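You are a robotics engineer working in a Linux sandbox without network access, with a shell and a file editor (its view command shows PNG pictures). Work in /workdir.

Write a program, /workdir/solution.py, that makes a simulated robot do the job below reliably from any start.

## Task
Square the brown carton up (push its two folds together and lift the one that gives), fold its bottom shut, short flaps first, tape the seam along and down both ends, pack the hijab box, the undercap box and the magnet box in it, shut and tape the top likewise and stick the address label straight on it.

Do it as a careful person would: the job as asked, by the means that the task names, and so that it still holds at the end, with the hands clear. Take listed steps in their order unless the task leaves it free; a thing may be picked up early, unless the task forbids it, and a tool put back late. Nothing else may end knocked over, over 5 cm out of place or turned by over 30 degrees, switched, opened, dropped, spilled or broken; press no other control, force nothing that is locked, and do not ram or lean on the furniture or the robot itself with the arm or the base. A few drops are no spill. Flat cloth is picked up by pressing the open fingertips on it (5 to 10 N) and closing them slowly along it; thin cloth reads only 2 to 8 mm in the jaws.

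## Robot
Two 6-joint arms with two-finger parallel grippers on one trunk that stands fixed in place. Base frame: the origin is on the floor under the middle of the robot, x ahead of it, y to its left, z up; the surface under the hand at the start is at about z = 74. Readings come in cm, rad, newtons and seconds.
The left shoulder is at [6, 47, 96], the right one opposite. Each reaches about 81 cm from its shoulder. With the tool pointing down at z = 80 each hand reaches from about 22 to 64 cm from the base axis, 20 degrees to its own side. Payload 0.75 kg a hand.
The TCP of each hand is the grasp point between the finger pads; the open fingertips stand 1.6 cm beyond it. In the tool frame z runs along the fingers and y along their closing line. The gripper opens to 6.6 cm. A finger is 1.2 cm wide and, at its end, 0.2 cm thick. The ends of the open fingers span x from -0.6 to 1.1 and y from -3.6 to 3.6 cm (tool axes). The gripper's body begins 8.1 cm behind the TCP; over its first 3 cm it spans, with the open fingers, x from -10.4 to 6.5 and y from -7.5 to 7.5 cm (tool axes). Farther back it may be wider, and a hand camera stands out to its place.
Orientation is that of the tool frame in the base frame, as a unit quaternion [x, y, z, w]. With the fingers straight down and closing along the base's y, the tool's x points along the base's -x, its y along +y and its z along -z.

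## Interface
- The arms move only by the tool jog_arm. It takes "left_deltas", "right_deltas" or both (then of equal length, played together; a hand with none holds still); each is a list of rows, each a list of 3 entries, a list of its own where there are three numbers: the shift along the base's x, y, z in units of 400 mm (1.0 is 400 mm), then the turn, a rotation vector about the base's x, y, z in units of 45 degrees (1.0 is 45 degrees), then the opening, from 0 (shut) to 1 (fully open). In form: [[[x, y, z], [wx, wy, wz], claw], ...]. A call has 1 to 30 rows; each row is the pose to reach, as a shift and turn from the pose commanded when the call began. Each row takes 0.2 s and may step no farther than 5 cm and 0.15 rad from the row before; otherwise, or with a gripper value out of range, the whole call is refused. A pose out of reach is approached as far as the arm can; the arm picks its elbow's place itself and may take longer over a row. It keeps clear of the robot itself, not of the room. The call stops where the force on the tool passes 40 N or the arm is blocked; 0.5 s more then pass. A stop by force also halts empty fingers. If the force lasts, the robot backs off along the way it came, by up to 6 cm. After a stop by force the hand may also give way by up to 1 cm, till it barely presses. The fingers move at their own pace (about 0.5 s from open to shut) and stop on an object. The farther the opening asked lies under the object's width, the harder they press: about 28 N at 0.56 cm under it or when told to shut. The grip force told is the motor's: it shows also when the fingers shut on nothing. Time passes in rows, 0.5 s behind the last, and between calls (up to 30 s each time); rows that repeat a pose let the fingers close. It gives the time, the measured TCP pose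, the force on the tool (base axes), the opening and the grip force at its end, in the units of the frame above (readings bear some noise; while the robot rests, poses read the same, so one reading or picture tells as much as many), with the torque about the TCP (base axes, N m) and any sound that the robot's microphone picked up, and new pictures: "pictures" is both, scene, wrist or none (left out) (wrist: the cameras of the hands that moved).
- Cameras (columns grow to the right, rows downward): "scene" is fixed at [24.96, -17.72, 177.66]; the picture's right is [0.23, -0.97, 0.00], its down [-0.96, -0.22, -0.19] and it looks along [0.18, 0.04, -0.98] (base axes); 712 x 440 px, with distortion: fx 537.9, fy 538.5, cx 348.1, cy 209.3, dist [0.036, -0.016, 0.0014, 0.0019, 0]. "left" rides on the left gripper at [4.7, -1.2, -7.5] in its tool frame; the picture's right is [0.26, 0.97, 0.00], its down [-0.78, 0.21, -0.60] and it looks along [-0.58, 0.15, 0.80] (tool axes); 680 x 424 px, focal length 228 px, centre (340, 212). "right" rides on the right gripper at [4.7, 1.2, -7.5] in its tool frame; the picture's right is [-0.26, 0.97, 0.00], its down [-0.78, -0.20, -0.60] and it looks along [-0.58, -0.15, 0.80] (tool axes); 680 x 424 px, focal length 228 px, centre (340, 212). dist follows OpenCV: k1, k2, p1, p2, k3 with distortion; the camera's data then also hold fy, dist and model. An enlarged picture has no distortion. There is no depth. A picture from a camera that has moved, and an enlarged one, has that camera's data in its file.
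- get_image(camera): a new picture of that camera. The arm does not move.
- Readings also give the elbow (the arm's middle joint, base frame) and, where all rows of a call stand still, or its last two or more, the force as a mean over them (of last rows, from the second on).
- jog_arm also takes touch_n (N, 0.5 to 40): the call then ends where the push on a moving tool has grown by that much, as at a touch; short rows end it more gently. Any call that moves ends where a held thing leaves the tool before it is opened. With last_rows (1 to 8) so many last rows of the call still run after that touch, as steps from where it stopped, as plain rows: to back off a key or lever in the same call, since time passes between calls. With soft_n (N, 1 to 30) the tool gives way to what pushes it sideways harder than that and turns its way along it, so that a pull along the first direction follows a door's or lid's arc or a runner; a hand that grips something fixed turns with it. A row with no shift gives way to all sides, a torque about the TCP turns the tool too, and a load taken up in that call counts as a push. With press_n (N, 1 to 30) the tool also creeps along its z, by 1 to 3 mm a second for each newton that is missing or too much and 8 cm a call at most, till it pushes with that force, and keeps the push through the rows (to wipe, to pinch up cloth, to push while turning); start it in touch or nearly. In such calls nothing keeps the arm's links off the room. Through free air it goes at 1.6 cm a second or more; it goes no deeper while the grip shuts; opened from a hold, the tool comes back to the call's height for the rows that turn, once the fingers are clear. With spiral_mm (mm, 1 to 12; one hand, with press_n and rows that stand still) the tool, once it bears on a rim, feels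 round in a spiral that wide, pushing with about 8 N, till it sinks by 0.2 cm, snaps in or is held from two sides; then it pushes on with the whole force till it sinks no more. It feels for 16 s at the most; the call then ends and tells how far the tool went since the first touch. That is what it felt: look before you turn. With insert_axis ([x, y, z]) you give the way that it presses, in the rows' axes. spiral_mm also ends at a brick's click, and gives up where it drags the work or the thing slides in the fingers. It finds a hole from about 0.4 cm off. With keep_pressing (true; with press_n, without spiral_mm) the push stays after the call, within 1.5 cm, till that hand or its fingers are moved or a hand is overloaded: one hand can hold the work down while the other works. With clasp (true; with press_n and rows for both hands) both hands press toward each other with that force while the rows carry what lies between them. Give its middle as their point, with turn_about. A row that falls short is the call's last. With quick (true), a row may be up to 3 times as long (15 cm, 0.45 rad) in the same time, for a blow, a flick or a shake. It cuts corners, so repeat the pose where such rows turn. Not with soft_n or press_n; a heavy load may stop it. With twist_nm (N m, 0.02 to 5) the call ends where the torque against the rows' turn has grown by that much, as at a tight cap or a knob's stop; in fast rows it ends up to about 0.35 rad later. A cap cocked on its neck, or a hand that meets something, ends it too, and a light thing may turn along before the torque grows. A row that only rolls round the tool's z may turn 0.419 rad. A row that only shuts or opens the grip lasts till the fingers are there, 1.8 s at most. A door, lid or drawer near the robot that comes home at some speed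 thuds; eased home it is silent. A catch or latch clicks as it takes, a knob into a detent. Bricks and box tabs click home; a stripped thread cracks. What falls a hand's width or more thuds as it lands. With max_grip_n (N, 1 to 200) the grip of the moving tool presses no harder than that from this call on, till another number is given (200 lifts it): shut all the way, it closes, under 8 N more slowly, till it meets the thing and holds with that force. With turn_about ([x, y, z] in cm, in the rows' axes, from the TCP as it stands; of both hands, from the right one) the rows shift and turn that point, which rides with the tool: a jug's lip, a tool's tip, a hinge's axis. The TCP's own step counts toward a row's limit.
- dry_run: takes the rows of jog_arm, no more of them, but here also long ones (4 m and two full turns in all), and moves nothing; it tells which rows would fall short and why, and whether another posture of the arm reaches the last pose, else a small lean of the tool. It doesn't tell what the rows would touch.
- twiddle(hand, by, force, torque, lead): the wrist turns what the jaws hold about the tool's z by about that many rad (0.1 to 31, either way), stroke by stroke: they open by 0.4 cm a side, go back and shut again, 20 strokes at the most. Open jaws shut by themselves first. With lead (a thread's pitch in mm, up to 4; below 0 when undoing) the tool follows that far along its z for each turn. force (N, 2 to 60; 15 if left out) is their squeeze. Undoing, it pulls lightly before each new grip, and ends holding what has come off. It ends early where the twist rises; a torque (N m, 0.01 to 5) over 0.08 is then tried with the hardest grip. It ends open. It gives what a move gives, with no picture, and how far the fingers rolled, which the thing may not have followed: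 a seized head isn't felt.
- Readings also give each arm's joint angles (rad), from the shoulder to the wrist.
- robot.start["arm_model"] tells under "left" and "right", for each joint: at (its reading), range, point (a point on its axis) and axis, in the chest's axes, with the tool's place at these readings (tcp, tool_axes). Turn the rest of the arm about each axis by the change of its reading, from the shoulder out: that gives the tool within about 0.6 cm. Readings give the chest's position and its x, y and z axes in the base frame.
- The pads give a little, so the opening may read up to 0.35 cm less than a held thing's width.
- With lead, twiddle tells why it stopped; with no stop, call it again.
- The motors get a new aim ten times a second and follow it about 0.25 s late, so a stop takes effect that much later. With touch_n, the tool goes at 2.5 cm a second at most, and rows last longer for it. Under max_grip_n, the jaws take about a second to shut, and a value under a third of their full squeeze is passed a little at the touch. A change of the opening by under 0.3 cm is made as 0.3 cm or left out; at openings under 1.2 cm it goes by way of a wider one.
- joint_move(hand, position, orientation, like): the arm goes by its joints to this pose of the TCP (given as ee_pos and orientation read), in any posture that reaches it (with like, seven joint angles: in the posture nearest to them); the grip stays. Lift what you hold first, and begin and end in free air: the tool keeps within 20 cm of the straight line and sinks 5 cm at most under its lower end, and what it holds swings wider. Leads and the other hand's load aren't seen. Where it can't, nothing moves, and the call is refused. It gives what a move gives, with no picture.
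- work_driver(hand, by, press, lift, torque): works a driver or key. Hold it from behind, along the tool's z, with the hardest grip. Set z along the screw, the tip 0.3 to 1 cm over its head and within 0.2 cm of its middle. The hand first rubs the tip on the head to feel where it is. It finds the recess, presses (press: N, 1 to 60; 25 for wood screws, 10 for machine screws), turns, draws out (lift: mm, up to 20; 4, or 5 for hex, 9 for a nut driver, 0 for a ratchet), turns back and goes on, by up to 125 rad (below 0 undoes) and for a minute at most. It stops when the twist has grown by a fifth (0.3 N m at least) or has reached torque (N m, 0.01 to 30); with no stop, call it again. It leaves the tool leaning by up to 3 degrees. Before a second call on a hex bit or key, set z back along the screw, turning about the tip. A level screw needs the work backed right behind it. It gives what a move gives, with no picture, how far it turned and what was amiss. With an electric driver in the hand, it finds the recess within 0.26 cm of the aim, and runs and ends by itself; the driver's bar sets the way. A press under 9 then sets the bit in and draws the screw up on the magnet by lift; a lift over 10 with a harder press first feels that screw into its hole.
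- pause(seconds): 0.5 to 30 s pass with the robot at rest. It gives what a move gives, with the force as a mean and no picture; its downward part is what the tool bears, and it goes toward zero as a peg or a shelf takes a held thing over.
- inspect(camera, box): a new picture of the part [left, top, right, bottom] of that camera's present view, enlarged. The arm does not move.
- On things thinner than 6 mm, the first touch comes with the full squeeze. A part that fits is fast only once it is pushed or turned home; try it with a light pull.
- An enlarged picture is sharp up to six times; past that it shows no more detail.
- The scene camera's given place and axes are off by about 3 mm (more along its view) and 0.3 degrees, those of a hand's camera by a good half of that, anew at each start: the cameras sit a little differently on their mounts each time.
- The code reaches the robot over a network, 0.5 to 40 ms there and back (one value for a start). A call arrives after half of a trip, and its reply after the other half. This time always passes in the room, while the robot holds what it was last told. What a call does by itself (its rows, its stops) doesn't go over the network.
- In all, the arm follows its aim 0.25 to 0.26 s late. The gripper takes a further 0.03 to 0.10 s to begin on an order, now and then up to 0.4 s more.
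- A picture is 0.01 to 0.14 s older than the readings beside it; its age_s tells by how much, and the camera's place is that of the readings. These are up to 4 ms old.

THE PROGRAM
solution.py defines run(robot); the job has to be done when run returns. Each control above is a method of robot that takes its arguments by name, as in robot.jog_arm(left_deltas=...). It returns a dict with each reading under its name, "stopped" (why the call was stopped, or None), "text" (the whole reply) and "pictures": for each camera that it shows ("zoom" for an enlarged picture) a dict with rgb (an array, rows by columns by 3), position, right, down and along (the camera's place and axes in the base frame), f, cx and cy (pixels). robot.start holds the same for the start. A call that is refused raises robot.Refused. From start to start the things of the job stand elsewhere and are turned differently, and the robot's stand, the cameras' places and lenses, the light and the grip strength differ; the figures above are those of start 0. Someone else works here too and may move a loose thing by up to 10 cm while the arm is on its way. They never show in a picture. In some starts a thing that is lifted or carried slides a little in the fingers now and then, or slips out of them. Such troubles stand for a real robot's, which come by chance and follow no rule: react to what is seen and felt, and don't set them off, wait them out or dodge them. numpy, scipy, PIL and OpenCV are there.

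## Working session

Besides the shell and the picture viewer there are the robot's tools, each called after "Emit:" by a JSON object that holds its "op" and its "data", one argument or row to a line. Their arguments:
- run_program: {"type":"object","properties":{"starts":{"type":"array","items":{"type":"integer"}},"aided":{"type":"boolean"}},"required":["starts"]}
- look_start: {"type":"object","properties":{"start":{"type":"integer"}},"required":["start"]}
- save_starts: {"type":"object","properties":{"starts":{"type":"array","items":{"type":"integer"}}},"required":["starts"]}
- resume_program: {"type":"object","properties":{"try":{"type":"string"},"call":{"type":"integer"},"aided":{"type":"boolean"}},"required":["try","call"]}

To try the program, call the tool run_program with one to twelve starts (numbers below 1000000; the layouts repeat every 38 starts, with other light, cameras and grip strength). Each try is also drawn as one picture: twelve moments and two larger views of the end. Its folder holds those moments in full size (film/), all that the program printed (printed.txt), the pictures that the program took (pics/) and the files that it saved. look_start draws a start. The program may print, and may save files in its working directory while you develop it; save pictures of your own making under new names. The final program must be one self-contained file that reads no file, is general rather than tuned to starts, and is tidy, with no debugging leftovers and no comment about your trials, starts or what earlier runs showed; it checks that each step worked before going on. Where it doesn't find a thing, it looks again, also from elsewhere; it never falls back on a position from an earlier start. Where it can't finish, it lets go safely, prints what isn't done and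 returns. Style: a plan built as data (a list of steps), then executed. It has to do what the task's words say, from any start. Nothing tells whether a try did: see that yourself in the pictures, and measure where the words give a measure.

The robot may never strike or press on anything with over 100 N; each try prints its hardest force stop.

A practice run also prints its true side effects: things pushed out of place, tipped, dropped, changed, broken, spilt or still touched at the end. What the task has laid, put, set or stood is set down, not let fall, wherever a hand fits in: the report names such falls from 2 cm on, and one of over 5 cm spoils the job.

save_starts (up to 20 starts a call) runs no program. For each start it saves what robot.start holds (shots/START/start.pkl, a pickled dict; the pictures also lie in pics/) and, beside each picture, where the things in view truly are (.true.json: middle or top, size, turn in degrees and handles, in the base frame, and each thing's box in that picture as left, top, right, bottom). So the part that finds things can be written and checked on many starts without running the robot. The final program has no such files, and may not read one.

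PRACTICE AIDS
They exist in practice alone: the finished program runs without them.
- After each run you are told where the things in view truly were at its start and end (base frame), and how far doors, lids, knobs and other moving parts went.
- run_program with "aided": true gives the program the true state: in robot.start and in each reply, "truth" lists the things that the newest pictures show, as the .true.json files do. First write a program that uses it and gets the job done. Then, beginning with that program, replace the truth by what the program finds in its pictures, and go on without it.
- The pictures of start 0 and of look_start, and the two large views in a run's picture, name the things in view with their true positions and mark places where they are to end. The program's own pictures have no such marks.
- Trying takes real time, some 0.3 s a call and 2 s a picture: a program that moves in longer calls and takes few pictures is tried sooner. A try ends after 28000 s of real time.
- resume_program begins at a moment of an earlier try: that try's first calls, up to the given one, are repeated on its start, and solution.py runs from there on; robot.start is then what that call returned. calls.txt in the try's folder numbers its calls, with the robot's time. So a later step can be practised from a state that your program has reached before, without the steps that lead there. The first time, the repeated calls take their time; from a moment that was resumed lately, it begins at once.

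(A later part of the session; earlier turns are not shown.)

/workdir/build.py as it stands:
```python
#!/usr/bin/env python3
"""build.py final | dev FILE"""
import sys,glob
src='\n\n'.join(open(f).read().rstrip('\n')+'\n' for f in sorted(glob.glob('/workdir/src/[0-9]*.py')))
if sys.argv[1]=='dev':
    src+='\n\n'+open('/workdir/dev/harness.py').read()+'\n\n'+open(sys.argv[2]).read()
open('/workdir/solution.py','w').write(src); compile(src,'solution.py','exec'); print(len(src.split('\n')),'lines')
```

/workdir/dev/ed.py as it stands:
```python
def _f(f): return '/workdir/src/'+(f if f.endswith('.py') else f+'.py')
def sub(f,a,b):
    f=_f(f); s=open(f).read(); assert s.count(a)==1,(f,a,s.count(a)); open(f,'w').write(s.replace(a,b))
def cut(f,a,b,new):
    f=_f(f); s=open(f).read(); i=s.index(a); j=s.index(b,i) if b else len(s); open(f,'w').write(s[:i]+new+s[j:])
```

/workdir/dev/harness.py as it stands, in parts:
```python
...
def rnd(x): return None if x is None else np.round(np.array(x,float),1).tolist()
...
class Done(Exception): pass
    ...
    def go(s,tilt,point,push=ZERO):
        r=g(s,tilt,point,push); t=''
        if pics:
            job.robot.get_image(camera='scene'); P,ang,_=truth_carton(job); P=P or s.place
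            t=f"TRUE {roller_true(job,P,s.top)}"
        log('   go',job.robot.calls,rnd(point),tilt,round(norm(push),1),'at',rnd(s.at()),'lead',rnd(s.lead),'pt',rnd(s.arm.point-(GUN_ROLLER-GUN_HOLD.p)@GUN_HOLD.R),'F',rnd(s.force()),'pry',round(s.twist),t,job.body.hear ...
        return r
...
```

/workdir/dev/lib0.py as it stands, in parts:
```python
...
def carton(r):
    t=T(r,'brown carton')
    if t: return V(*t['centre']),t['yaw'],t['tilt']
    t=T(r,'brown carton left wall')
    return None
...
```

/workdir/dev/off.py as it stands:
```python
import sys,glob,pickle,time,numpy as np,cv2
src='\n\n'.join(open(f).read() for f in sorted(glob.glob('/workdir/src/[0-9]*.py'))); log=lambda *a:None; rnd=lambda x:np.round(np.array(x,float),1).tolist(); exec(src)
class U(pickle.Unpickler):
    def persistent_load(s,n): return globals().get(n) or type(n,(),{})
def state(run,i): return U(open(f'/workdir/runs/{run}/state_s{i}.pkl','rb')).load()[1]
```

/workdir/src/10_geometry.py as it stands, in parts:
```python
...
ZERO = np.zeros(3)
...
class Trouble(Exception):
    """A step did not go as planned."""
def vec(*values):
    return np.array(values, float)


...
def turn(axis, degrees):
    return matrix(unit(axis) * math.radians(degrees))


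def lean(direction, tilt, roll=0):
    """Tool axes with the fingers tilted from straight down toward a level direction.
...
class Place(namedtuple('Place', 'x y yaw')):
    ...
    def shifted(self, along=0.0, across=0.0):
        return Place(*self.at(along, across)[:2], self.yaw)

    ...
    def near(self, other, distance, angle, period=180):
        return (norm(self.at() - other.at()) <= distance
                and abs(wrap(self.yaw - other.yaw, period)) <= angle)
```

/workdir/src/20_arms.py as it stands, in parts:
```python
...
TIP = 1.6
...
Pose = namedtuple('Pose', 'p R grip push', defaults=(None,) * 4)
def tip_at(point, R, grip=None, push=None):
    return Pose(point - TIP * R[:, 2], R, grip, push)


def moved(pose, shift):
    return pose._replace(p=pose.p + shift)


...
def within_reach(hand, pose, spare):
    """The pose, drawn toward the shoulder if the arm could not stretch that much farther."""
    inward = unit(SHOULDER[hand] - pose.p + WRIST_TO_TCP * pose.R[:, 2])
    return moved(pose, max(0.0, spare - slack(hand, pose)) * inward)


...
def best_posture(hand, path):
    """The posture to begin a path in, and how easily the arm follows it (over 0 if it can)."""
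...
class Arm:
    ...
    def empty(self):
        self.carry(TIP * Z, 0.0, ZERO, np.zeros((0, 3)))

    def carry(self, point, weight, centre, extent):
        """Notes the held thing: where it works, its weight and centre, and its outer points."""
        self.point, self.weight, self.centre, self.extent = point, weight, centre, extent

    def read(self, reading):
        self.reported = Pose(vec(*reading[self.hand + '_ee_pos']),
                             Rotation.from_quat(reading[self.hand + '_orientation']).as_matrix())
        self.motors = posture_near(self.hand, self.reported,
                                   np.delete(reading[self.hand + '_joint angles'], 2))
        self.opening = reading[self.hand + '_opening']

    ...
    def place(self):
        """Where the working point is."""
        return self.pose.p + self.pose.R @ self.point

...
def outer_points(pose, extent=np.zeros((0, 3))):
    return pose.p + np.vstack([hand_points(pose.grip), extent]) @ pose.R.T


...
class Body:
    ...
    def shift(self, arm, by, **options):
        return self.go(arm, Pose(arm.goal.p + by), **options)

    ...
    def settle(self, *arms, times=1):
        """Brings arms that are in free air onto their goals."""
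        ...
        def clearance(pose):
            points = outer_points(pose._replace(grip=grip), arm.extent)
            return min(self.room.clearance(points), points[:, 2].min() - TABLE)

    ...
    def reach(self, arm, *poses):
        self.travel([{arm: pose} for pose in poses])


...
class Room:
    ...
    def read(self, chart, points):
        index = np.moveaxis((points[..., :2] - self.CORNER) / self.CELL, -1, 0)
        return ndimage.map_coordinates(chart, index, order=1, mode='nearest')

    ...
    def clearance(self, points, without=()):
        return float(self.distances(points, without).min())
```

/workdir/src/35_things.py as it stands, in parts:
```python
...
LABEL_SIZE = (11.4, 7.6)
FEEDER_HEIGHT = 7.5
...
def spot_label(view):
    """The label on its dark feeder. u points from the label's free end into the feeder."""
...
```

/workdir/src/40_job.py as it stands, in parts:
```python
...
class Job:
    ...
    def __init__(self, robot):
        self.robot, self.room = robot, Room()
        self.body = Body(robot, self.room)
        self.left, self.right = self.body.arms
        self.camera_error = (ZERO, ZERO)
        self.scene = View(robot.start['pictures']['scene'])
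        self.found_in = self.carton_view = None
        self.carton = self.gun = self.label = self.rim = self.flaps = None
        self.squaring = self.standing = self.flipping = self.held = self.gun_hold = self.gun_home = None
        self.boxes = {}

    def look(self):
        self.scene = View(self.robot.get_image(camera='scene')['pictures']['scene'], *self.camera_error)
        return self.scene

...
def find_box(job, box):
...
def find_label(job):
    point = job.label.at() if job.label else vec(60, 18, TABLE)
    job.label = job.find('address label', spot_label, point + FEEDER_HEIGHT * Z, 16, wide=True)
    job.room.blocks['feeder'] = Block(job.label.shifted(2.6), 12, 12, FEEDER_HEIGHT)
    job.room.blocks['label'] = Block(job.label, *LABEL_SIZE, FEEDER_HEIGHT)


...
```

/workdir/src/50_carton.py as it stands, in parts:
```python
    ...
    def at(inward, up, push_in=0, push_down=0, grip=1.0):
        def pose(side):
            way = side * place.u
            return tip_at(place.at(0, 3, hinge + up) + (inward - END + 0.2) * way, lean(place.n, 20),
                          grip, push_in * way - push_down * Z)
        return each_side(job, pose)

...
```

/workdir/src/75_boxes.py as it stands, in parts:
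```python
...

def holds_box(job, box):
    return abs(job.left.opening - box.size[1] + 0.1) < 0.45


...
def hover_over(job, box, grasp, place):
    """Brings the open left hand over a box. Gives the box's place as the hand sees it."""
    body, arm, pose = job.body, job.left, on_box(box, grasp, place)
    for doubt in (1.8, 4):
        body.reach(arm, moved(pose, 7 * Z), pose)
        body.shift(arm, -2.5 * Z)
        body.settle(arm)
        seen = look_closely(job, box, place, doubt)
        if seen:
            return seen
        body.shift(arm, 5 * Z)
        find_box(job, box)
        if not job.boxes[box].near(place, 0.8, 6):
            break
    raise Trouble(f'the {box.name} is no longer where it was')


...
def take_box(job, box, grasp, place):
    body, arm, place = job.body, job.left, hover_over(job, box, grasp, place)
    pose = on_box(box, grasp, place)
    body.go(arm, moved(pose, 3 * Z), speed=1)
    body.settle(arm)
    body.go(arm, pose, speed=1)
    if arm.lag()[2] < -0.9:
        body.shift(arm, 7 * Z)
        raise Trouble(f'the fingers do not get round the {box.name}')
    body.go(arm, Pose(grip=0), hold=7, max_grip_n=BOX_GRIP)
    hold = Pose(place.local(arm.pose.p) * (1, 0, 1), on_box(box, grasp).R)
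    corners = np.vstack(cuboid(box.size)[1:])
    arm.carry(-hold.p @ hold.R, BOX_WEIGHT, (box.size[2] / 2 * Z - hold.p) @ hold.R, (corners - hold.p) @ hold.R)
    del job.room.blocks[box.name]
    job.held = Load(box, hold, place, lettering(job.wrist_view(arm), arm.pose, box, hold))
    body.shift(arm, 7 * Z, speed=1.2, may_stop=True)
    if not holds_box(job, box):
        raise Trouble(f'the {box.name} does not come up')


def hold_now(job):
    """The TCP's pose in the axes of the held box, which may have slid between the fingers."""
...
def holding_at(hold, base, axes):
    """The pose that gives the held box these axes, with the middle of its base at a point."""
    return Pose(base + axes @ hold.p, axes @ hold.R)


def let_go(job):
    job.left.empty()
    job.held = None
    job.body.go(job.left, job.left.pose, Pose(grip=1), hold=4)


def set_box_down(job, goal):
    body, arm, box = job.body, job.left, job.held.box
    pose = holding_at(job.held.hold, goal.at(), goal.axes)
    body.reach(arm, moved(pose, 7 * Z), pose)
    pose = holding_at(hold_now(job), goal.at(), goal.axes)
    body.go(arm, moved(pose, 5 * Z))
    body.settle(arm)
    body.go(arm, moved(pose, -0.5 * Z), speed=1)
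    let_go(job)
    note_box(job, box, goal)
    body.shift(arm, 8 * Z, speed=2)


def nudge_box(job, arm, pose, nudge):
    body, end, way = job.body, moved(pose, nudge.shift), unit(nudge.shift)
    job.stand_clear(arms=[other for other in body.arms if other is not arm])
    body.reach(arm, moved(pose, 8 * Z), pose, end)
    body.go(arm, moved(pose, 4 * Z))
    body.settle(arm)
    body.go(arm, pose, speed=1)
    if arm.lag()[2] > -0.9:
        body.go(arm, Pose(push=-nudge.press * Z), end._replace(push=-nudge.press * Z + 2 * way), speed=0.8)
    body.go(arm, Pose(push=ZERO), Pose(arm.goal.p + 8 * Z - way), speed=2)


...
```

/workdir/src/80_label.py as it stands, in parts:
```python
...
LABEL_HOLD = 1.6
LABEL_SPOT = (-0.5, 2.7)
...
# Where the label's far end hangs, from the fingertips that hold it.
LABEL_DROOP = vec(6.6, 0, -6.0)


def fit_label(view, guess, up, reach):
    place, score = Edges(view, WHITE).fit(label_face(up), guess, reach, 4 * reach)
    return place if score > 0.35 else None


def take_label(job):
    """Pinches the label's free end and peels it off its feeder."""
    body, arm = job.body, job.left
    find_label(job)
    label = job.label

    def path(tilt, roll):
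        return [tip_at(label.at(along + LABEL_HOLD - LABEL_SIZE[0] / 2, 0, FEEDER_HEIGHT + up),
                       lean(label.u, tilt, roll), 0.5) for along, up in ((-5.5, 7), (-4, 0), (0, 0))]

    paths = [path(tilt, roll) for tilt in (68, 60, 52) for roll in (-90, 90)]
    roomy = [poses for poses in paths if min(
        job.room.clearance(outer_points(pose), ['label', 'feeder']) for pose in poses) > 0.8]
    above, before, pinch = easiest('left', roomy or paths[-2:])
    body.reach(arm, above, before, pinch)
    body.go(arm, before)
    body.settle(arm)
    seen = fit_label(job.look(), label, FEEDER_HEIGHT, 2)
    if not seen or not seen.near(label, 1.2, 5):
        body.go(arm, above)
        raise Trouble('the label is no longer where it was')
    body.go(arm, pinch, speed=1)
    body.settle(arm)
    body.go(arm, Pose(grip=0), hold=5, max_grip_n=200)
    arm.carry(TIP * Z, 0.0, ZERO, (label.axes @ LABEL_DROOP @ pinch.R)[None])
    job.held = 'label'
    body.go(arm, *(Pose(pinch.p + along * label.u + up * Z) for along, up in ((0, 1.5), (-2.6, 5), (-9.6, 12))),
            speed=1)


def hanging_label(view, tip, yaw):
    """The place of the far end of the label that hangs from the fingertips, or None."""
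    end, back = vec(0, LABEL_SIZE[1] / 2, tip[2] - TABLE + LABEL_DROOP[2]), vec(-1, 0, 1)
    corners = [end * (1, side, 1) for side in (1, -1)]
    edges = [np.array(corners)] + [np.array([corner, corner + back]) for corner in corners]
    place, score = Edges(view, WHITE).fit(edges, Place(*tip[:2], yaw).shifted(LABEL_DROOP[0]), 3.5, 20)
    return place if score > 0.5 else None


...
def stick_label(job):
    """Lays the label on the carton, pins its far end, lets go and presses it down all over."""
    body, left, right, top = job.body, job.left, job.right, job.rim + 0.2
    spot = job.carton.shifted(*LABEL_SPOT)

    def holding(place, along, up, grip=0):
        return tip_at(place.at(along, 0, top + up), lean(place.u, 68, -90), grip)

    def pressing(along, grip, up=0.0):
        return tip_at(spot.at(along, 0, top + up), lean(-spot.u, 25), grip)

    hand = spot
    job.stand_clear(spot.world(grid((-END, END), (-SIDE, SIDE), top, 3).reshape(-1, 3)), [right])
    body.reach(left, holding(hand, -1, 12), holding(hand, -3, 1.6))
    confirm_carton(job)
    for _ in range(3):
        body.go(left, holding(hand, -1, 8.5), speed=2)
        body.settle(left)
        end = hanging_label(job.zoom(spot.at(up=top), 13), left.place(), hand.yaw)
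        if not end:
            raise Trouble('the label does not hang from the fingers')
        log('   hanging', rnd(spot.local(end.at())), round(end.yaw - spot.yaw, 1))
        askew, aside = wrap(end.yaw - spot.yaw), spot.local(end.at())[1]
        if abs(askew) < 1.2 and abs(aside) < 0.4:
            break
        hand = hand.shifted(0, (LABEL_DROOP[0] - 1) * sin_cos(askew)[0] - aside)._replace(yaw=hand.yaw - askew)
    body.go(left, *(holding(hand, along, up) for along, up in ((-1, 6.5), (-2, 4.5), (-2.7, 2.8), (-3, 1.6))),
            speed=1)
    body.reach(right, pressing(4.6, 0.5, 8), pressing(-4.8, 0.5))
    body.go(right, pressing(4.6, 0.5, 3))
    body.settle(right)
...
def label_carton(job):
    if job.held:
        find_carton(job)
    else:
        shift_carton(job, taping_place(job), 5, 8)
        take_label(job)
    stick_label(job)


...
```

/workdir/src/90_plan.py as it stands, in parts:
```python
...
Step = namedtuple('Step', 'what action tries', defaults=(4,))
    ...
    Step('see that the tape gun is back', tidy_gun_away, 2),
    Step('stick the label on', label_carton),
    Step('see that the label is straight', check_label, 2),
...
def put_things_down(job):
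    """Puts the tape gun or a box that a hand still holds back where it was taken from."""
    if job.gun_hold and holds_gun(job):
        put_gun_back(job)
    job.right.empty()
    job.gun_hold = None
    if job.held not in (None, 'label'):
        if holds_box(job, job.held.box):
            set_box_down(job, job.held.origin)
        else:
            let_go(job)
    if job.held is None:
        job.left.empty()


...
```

```bash
cd /workdir; grep -n "def easiest" -A6 src/*.py; grep -n "def seen_on" -A5 src/*.py; cd dev; python - <<'E'
from ed import *
sub('75_boxes','''def holds_box(job, box):''','''def high_over(pose, hand='left'):
    """The pose above, from which the hand and its box pass over the label on its feeder."""
    return within_reach(hand, moved(pose, (FEEDER_HEIGHT + 3.5) * Z), 3.2)


def holds_box(job, box):''')
sub('75_boxes','''        body.reach(arm, moved(pose, 7 * Z), pose)
        body.shift(arm, -2.5 * Z)
        body.settle(arm)''','''        body.reach(arm, high_over(pose), pose)
        body.go(arm, moved(pose, 4.5 * Z), speed=2.5)
        body.settle(arm)''')
sub('75_boxes','''        body.shift(arm, 5 * Z)
        find_box(job, box)''','''        body.go(arm, high_over(pose))
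        find_box(job, box)''')
sub('75_boxes','''        body.shift(arm, 7 * Z)
        raise Trouble(f'the fingers do not''','''        body.go(arm, high_over(pose))
        raise Trouble(f'the fingers do not''')
sub('75_boxes','''    body.shift(arm, 7 * Z, speed=1.2, may_stop=True)''','''    body.go(arm, high_over(arm.goal), speed=1.2, may_stop=True)''')
sub('75_boxes','''    body.reach(arm, moved(pose, 7 * Z), pose)
    pose = holding_at(hold_now(job), goal.at(), goal.axes)
    body.go(arm, moved(pose, 5 * Z))''','''    body.reach(arm, high_over(pose), pose)
    pose = holding_at(hold_now(job), goal.at(), goal.axes)
    body.go(arm, moved(pose, 5 * Z), speed=2)''')
sub('75_boxes','''    body.shift(arm, 8 * Z, speed=2)''','''    body.go(arm, high_over(arm.goal), speed=2)''')
sub('75_boxes','''    body.reach(arm, moved(pose, 8 * Z), pose, end)''','''    body.reach(arm, high_over(pose, arm.hand), pose, end)''')
sub('75_boxes','''Pose(arm.goal.p + 8 * Z - way), speed=2)''','''high_over(moved(arm.goal, -way), arm.hand)._replace(push=ZERO), speed=2)''')

cut('80_label','def take_label(job):','def hanging_label','''def label_hold(place, along, up, pinch, grip=0):
    """The left hand with its fingertips at a point of a place, holding the label along that place."""
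    return tip_at(place.at(along, 0, up), lean(place.u, pinch.tilt, pinch.roll) @ turn(Y, pinch.swing), grip)


def choose_pinch(job):
    """The plainest pinch for which the hand has room and reach, and its way to the label."""
    options = []
    for pinch in map(Pinch._make, itertools.product((68, 60, 52), (-90, 90), (0, 14, -14, 28, -28, 40, -40))):
        path = [label_hold(job.label, along + LABEL_HOLD - LABEL_SIZE[0] / 2, FEEDER_HEIGHT + up, pinch, 0.5)
                for along, up in ((-5.5, 7), (-4, 0), (0, 0))]
        room = min(job.room.clearance(outer_points(pose), ['label', 'feeder']) for pose in path)
        laying = label_hold(job.carton.shifted(*LABEL_SPOT), -1, job.rim + 2, pinch._replace(tilt=68))
        ease = min(best_posture('left', poses)[1] for poses in (path, [laying]))
        options.append((min(room, 1.2) + 10 * min(ease, 0.1) - abs(pinch.swing) / 100 + pinch.tilt / 50
                        - pinch.roll / 2000, pinch, path))
    return max(options, key=lambda option: option[0])[1:]


def take_label(job):
    """Pinches the label's free end and peels it off its feeder."""
    body, arm = job.body, job.left
    find_label(job)
    label, (pinch, (above, before, pinching)) = job.label, choose_pinch(job)
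    body.reach(arm, above, before, pinching)
    body.go(arm, before)
    body.settle(arm)
    seen = fit_label(job.look(), label, FEEDER_HEIGHT, 2)
    if not seen or not seen.near(label, 1.2, 5):
        body.go(arm, above)
        raise Trouble('the label is no longer where it was')
    body.go(arm, pinching, speed=1)
    body.settle(arm)
    body.go(arm, Pose(grip=0), hold=5, max_grip_n=200)
    arm.carry(TIP * Z, 0.0, ZERO, (label.axes @ LABEL_DROOP @ pinching.R)[None])
    job.pinch = pinch._replace(tilt=68)
    body.go(arm, *(Pose(pinching.p + along * label.u + up * Z) for along, up in ((0, 1.5), (-2.6, 5), (-9.6, 12))),
            speed=1)


def release_label(job):
    job.left.empty()
    job.pinch = None
    job.body.go(job.left, Pose(grip=0.15), hold=2)


''')
sub('80_label','''LABEL_DROOP = vec(6.6, 0, -6.0)
''','''LABEL_DROOP = vec(6.6, 0, -6.0)

# How the fingers lean along the label, which side the camera is on, and how they slant across it.
Pinch = namedtuple('Pinch', 'tilt roll swing')
''')
sub('80_label','''    spot = job.carton.shifted(*LABEL_SPOT)

    def holding(place, along, up, grip=0):
        return tip_at(place.at(along, 0, top + up), lean(place.u, 68, -90), grip)
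''','''    spot, pinch = job.carton.shifted(*LABEL_SPOT), job.pinch

    def holding(place, along, up, grip=0):
        return label_hold(place, along, top + up, pinch, grip)
''')
sub('80_label','''        if not end:
            raise''','''        if not end:
            if spot_label(job.look()):
                release_label(job)
            raise''')
sub('80_label','''    left.empty()
    job.held = None
    body.go(left, Pose(grip=0.15), hold=2)
''','''    release_label(job)
''')
sub('80_label','''    if job.held:
        find_carton''','''    if job.pinch:
        find_carton''')
sub('90_plan','''    if job.held not in (None, 'label'):
        if holds_box(job, job.held.box):
            set_box_down(job, job.held.origin)
        else:
            let_go(job)
    if job.held is None:
        job.left.empty()''','''    if job.held and holds_box(job, job.held.box):
        set_box_down(job, job.held.origin)
    elif job.held:
        let_go(job)
    if not job.pinch:
        job.left.empty()''')
sub('90_plan',"Step('stick the label on', label_carton),","Step('stick the label on', label_carton, 6),")
sub('40_job','''        self.squaring = self.standing = self.flipping = self.held = self.gun_hold = self.gun_home = None''','''        self.squaring = self.standing = self.flipping = self.gun_home = None
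        self.held = self.gun_hold = self.pinch = None''')
E
cd ..; cat dev/r6.py; grep -n "def go_on" -A32 dev/harness.py; grep -n "'label'" src/*.py
cat > dev/t106.py <<'E'
exec(open('/workdir/dev/off.py').read())
import os
for d in sorted(glob.glob('/workdir/runs/1[89][08]_start*')):
    if not os.path.exists(d+'/state_s18.pkl'): continue
    run=d.split('/')[-1]; job=state(run,18); label=job.label
    t=time.time(); pinch,p=choose_pinch(job)
    print(run,rnd(label),rnd(job.carton),pinch,round(min(job.room.clearance(outer_points(pose), ['label', 'feeder']) for pose in p),1),round(best_posture('left',p)[1],2),round(time.time()-t,1))
E
python dev/t106.py
```

```text
src/60_tape.py:257:def easiest(hand, options):
src/60_tape.py-258-    """The first of these paths that an arm follows easily, or else the easiest."""
src/60_tape.py-259-    return max(options, key=lambda path: min(0.05, best_posture(hand, path)[1]))
src/60_tape.py-260-
src/60_tape.py-261-
src/60_tape.py-262-def holding_paths(place, top):
src/60_tape.py-263-    """The left hand's ways onto both long flaps near their end, and from there onto the far one."""
src/30_sight.py:110:def seen_on(points, hold, pose):
src/30_sight.py-111-    """Where points of a held thing are, given the TCP's pose in its axes and in the base frame."""
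src/30_sight.py-112-    return pose.p + (points - hold.p) @ hold.R @ pose.R.T
src/30_sight.py-113-
src/30_sight.py-114-
src/30_sight.py-115-def best_hold(hold, merit, slides, lifts, swings):
import os
def run(robot):
    run_,idx,*more=open('/workdir/dev/which.txt').read().split(); idx=int(idx)
    job=load_job(robot,run_,f's{idx}'); trace_roller(job,True)
    for a in job.body.arms: a.__dict__.setdefault('told_exactly',False)
    if not more: PLAN[idx]=PLAN[idx]._replace(tries=1)
    go_on(job,idx,int(more[0]) if more else idx+1)
167:def go_on(job,first=0,stop=99):
168-    STOP[0]=stop; spies(job); instrument(); undone=PLAN[first:]
169-    try:
170-        while undone and carry_out(job,undone[0]): undone.pop(0)
171-    except Done: return
172-    attempt(job,Job.stand_clear); print('UNDONE',undone[0].what) if undone else print('ALL DONE'); log('END',[s.what for s in undone][:1],job.robot.time,time.strftime('%H:%M:%S'))
173-def gun_in_hand(job,pic=False):
174-    job.robot.get_image(camera='scene'); t=next((t for t in job.robot.newest if t['name']=='red tape gun'),None)
175-    if pic or not t: job.robot.get_image(camera='right'); t=t or next((t for t in job.robot.newest if t['name']=='red tape gun'),None)
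176-    p=job.right.pose
177-    if not t or not t.get('handles'): log('   gun not seen',job.right.opening); return
178-    c=(vec(*t['centre'])-p.p)@p.R; h=(vec(*t['handles'][0])-p.p)@p.R; d=c-h
179-    log('   gun',job.robot.calls,'centre',rnd(c),'handle',rnd(h),'droop',round(math.degrees(math.atan2(d[2],abs(d[0])))),'open',job.right.opening,'tilt',t['tilt'])
src/40_job.py:259:    job.room.blocks['label'] = Block(job.label, *LABEL_SIZE, FEEDER_HEIGHT)
src/80_label.py:32:        room = min(job.room.clearance(outer_points(pose), ['label', 'feeder']) for pose in path)
src/80_label.py:142:    label = job.find('label', lambda view: fit_label(view, spot, job.rim + 0.2, 4), spot.at(up=job.rim), 13)
188_start39 [69.7, 20.2, -3.6] [37.7, -15.6, -47.2] Pinch(tilt=68, roll=-90, swing=0) 9.0 0.29 0.1
188_start43 [66.1, 14.3, 7.3] [37.3, -15.7, -49.3] Pinch(tilt=68, roll=-90, swing=0) 9.5 0.2 0.2
188_start45 [58.8, 20.7, 35.6] [36.7, -15.6, -46.0] Pinch(tilt=68, roll=-90, swing=0) 3.3 0.16 0.2
188_start50 [50.7, 20.1, 27.3] [36.9, -15.3, -46.3] Pinch(tilt=68, roll=-90, swing=0) 3.0 0.35 0.2
188_start54 [56.1, 8.9, -0.8] [36.9, -15.4, -45.1] Pinch(tilt=68, roll=-90, swing=0) 4.1 0.32 0.2
188_start63 [58.7, 12.6, 0.3] [36.8, -15.8, -46.2] Pinch(tilt=68, roll=-90, swing=0) 4.7 0.34 0.2
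188_start68 [63.6, 17.1, -32.6] [37.4, -15.9, -46.0] Pinch(tilt=68, roll=-90, swing=0) 3.2 0.39 0.1
190_start100 [53.1, 11.2, 22.8] [37.1, -15.2, -45.5] Pinch(tilt=68, roll=-90, swing=0) 1.8 0.18 0.1
190_start101 [58.6, 12.7, 0.5] [37.2, -15.9, -47.5] Pinch(tilt=68, roll=-90, swing=0) 4.7 0.34 0.2
190_start104 [54.6, 21.8, 32.1] [36.9, -15.4, -47.3] Pinch(tilt=68, roll=-90, swing=0) 5.4 0.29 0.2
190_start111 [56.2, 1.6, -5.9] [37.2, -15.7, -46.7] Pinch(tilt=68, roll=-90, swing=14) 2.4 0.3 0.1
190_start113 [54.8, 2.2, 19.0] [37.2, -15.9, -46.4] Pinch(tilt=52, roll=-90, swing=40) 2.1 0.28 0.2
190_start62 [53.4, 11.3, 22.2] [36.8, -16.0, -46.7] Pinch(tilt=68, roll=-90, swing=0) 2.7 0.18 0.2
190_start75 [55.1, 1.9, 19.3] [37.3, -15.6, -47.0] Pinch(tilt=52, roll=-90, swing=40) 1.9 0.27 0.2
190_start76 [56.4, 13.0, -35.4] [36.9, -15.9, -47.1] Pinch(tilt=60, roll=-90, swing=0) 1.4 0.21 0.2
190_start90 [60.2, 1.5, 7.4] [36.7, -15.6, -45.7] Pinch(tilt=68, roll=-90, swing=14) 1.3 0.13 0.2
190_start92 [56.1, 8.8, -0.7] [36.5, -15.7, -46.0] Pinch(tilt=68, roll=-90, swing=0) 4.1 0.32 0.2
```

```bash
cd /workdir; sed -i "s/^    if not more:/    job.__dict__.setdefault('pinch',None)\n    if not more:/" dev/r6.py; python build.py dev dev/r6.py; echo 190_start75 18 20 > dev/which.txt; grep -n ">> 18" runs/190_start75/log.txt; cat > dev/t108.py <<'E'
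exec(open('/workdir/dev/off.py').read())
job=state('190_start75',18)
for dy in (0,-3,-6):
  c=job.carton._replace(y=job.carton.y+dy); job.room.blocks['carton']=job.room.blocks['carton']._replace(place=c)
  print(dy,job.room.blocks['carton'])
  for tilt in (68,60,52):
   for roll in (-90,90):
    o=''
    for sw in (0,14,28,40):
        pinch=Pinch(tilt,roll,sw*(-roll//90))
        path = [label_hold(job.label, along + LABEL_HOLD - LABEL_SIZE[0] / 2, FEEDER_HEIGHT + up, pinch, 0.5) for along, up in ((-5.5, 7), (-4, 0), (0, 0))]
        room = min(job.room.clearance(outer_points(pose), ['label', 'feeder']) for pose in path)
        laying = label_hold(c.shifted(*LABEL_SPOT), -1, job.rim + 2, pinch._replace(tilt=68))
        o+=f' | {sw}: {room:5.1f} {best_posture("left",path)[1]:5.2f} {best_posture("left",[laying])[1]:5.2f}'
    print('  ',tilt,roll,o)
E
python dev/t108.py
```

```text
3203 lines
243:>> 18 stick the label on call 646 t=1244 17:22:44
0 Block(place=Place(x=np.float64(37.251999999999995), y=np.float64(-15.556), yaw=np.float64(-46.96647914853173)), length=22.6, width=15.4, height=10.45)
   68 -90  | 0:  -3.4 -0.25  0.24 | 14:  -1.0  0.09  0.16 | 28:  -0.6  0.21  0.31 | 40:  -0.4  0.26  0.27
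   68 90  | 0:  -3.4 -0.25  0.24 | 14:  -1.0  0.09  0.16 | 28:  -0.6  0.21  0.31 | 40:  -0.5  0.26  0.28
   60 -90  | 0:  -3.1 -0.24  0.24 | 14:  -1.3  0.14  0.16 | 28:   0.0  0.26  0.31 | 40:   0.5  0.31  0.27
   60 90  | 0:  -3.1 -0.24  0.24 | 14:  -1.3  0.14  0.16 | 28:   0.0  0.26  0.31 | 40:   1.1  0.31  0.28
   52 -90  | 0:  -2.2 -0.26  0.24 | 14:  -1.3  0.18  0.16 | 28:  -0.0  0.30  0.31 | 40:   1.9  0.27  0.27
   52 90  | 0:  -2.2 -0.26  0.24 | 14:  -1.3  0.18  0.16 | 28:  -0.0  0.30  0.31 | 40:   1.9  0.27  0.28
-3 Block(place=Place(x=np.float64(37.251999999999995), y=np.float64(-18.555999999999997), yaw=np.float64(-46.96647914853173)), length=22.6, width=15.4, height=10.45)
   68 -90  | 0:  -1.2 -0.25  0.21 | 14:  -0.6  0.09  0.08 | 28:  -0.1  0.21  0.24 | 40:   2.1  0.26  0.21
   68 90  | 0:  -1.3 -0.25  0.21 | 14:  -0.5  0.09  0.08 | 28:   0.0  0.21  0.24 | 40:   0.3  0.26  0.21
   60 -90  | 0:  -1.2 -0.24  0.21 | 14:   0.8  0.14  0.08 | 28:   1.4  0.26  0.24 | 40:   2.5  0.31  0.21
   60 90  | 0:  -1.2 -0.24  0.21 | 14:   0.8  0.14  0.08 | 28:   1.4  0.26  0.24 | 40:   2.1  0.31  0.21
   52 -90  | 0:  -1.0 -0.26  0.21 | 14:   0.7  0.18  0.08 | 28:   2.7  0.30  0.24 | 40:   3.4  0.27  0.21
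   52 90  | 0:  -1.0 -0.26  0.21 | 14:   0.7  0.18  0.08 | 28:   2.9  0.30  0.24 | 40:   3.6  0.27  0.21
-6 Block(place=Place(x=np.float64(37.251999999999995), y=np.float64(-21.555999999999997), yaw=np.float64(-46.96647914853173)), length=22.6, width=15.4, height=10.45)
   68 -90  | 0:   0.4 -0.25  0.20 | 14:   1.2  0.09 -0.00 | 28:   2.5  0.21  0.17 | 40:   2.9  0.26  0.13
   68 90  | 0:  -0.6 -0.25  0.20 | 14:  -0.0  0.09 -0.00 | 28:   0.0  0.21  0.17 | 40:   1.1  0.26  0.13
   60 -90  | 0:   1.0 -0.24  0.20 | 14:   1.9  0.14 -0.00 | 28:   3.1  0.26  0.17 | 40:   4.8  0.31  0.13
   60 90  | 0:   0.9 -0.24  0.20 | 14:   1.2  0.14 -0.00 | 28:   1.9  0.26  0.17 | 40:   2.5  0.31  0.13
   52 -90  | 0:   1.0 -0.26  0.20 | 14:   3.5  0.18 -0.00 | 28:   4.4  0.30  0.17 | 40:   5.5  0.27  0.13
   52 90  | 0:   1.0 -0.26  0.20 | 14:   2.8  0.18 -0.00 | 28:   3.8  0.30  0.17 | 40:   4.4  0.27  0.13
```

Emit:
{"op": "resume_program", "data": {
  "try": "190_start75",
  "call": 646,
  "aided": true
}}

```text
start 75: the program ran to its end; ended at 1338 s after 56 calls; force stops 0; side effects: none; picture: runs/191_start75/film.png
truly, at the start (base frame, cm): hijab box middle [40.3, -1.4, 75.9], turned 91.0 degrees; brown carton inside top [39.2, -29.0, 81.8], turned -102.0 degrees; undercap box middle [32.6, 12.5, 75.7], turned -27.0 degrees; magnet box middle [52.2, 20.3, 75.3], turned -4.0 degrees; address label middle [54.3, 2.0, 81.5], turned -71.0 degrees; rack frame middle [45.5, 62.0, 75.5], turned -90.0 degrees; brown carton left bottom flap middle [36.0, -24.7, 74.8], turned to 0.0 degrees (shut 90.0, open 0.0); brown carton front bottom flap middle [34.9, -28.1, 74.2], turned to 0.0 degrees (shut 90.0, open 0.0); brown carton left wall middle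 [44.3, -26.5, 74.8], turned to 2.0 degrees (shut 90.0, open 0.0); brown carton back bottom flap middle [31.7, -42.8, 75.1], turned to 0.0 degrees (shut 90.0, open 0.0); brown carton left top flap middle [52.6, -28.3, 74.8], turned to 0.0 degrees (shut 90.0, open 0.0); brown carton back wall middle [40.4, -44.6, 75.1], turned to 178.0 degrees (shut 90.0, open 0.0); brown carton front top flap middle [52.2, -31.8, 74.2], turned to 0.0 degrees (shut 90.0, open 0.0); rung middle [46.5, 40.3, 75.9], turned 0.0 degrees; brown carton back top flap middle [49.1, -46.5, 75.1], turned to 0.0 degrees (shut 90.0, open 0.0); rung middle [46.5, 35.5, 75.9], turned 0.0 degrees
truly, at the end (base frame, cm): brown carton middle [42.1, -10.2, 79.2], turned -47.0 degrees; address label middle [39.2, -14.3, 84.5], turned -136.0 degrees; rung bracket middle [32.5, 25.5, 76.1], turned -94.0 degrees; rung bracket middle [38.3, 25.5, 76.1], turned -90.0 degrees; rung middle [46.5, 35.5, 75.9], turned 0.0 degrees; rung middle [46.5, 40.3, 75.9], turned 0.0 degrees; rung middle [46.5, 30.7, 75.9], turned 0.0 degrees; rung bracket middle [44.1, 25.5, 76.1], turned -86.0 degrees; rung rest middle [46.5, 35.5, 75.0], turned -90.0 degrees; rung bracket middle [49.9, 25.5, 76.1], turned -94.0 degrees; brown carton right top flap middle [41.6, -21.2, 83.8], turned to 91.2 degrees (shut 90.0, open 0.0); brown carton back top flap middle [34.1, -18.6, 84.3], turned to 90.2 degrees (shut 90.0, open 0.0); red tape gun middle [53.8, -61.0, 76.9], turned 13.0 degrees; brown carton back wall middle [31.3, -21.2, 79.2], turned to 92.4 degrees (shut 90.0, open 0.0); brown carton right wall middle [44.3, -23.9, 79.2], turned to 87.6 degrees (shut 90.0, open 0.0); rung bracket middle [55.7, 25.5, 76.1], turned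 -90.0 degrees
truly, parts that move: brown carton left bottom flap turns from 90 (shut) to 0 (open) degrees: 0 at the start, 0 to 151.5 on the way, 89.7 at the end; brown carton front bottom flap turns from 90 (shut) to 0 (open) degrees: 0 at the start, -1.5 to 90.4 on the way, 90 at the end; brown carton left wall turns from 90 (shut) to 0 (open) degrees: 2 at the start, 2 to 135.1 on the way, 87.6 at the end; brown carton back bottom flap turns from 90 (shut) to 0 (open) degrees: 0 at the start, -1.5 to 90.4 on the way, 90 at the end; brown carton left top flap turns from 90 (shut) to 0 (open) degrees: 0 at the start, 0 to 150 on the way, 90.5 at the end; brown carton back wall turns from 90 (shut) to 0 (open) degrees: 178 at the start, 45 to 178 on the way, 92.4 at the end; brown carton front top flap turns from 90 (shut) to 0 (open) degrees: 0 at the start, -72.1 to 90.3 on the way, 90.2 at the end; brown carton back top flap turns from 90 (shut) to 0 (open) degrees: 0 at the start, -70.6 to 90.4 on the way, 90.2 at the end
ALL DONE
```

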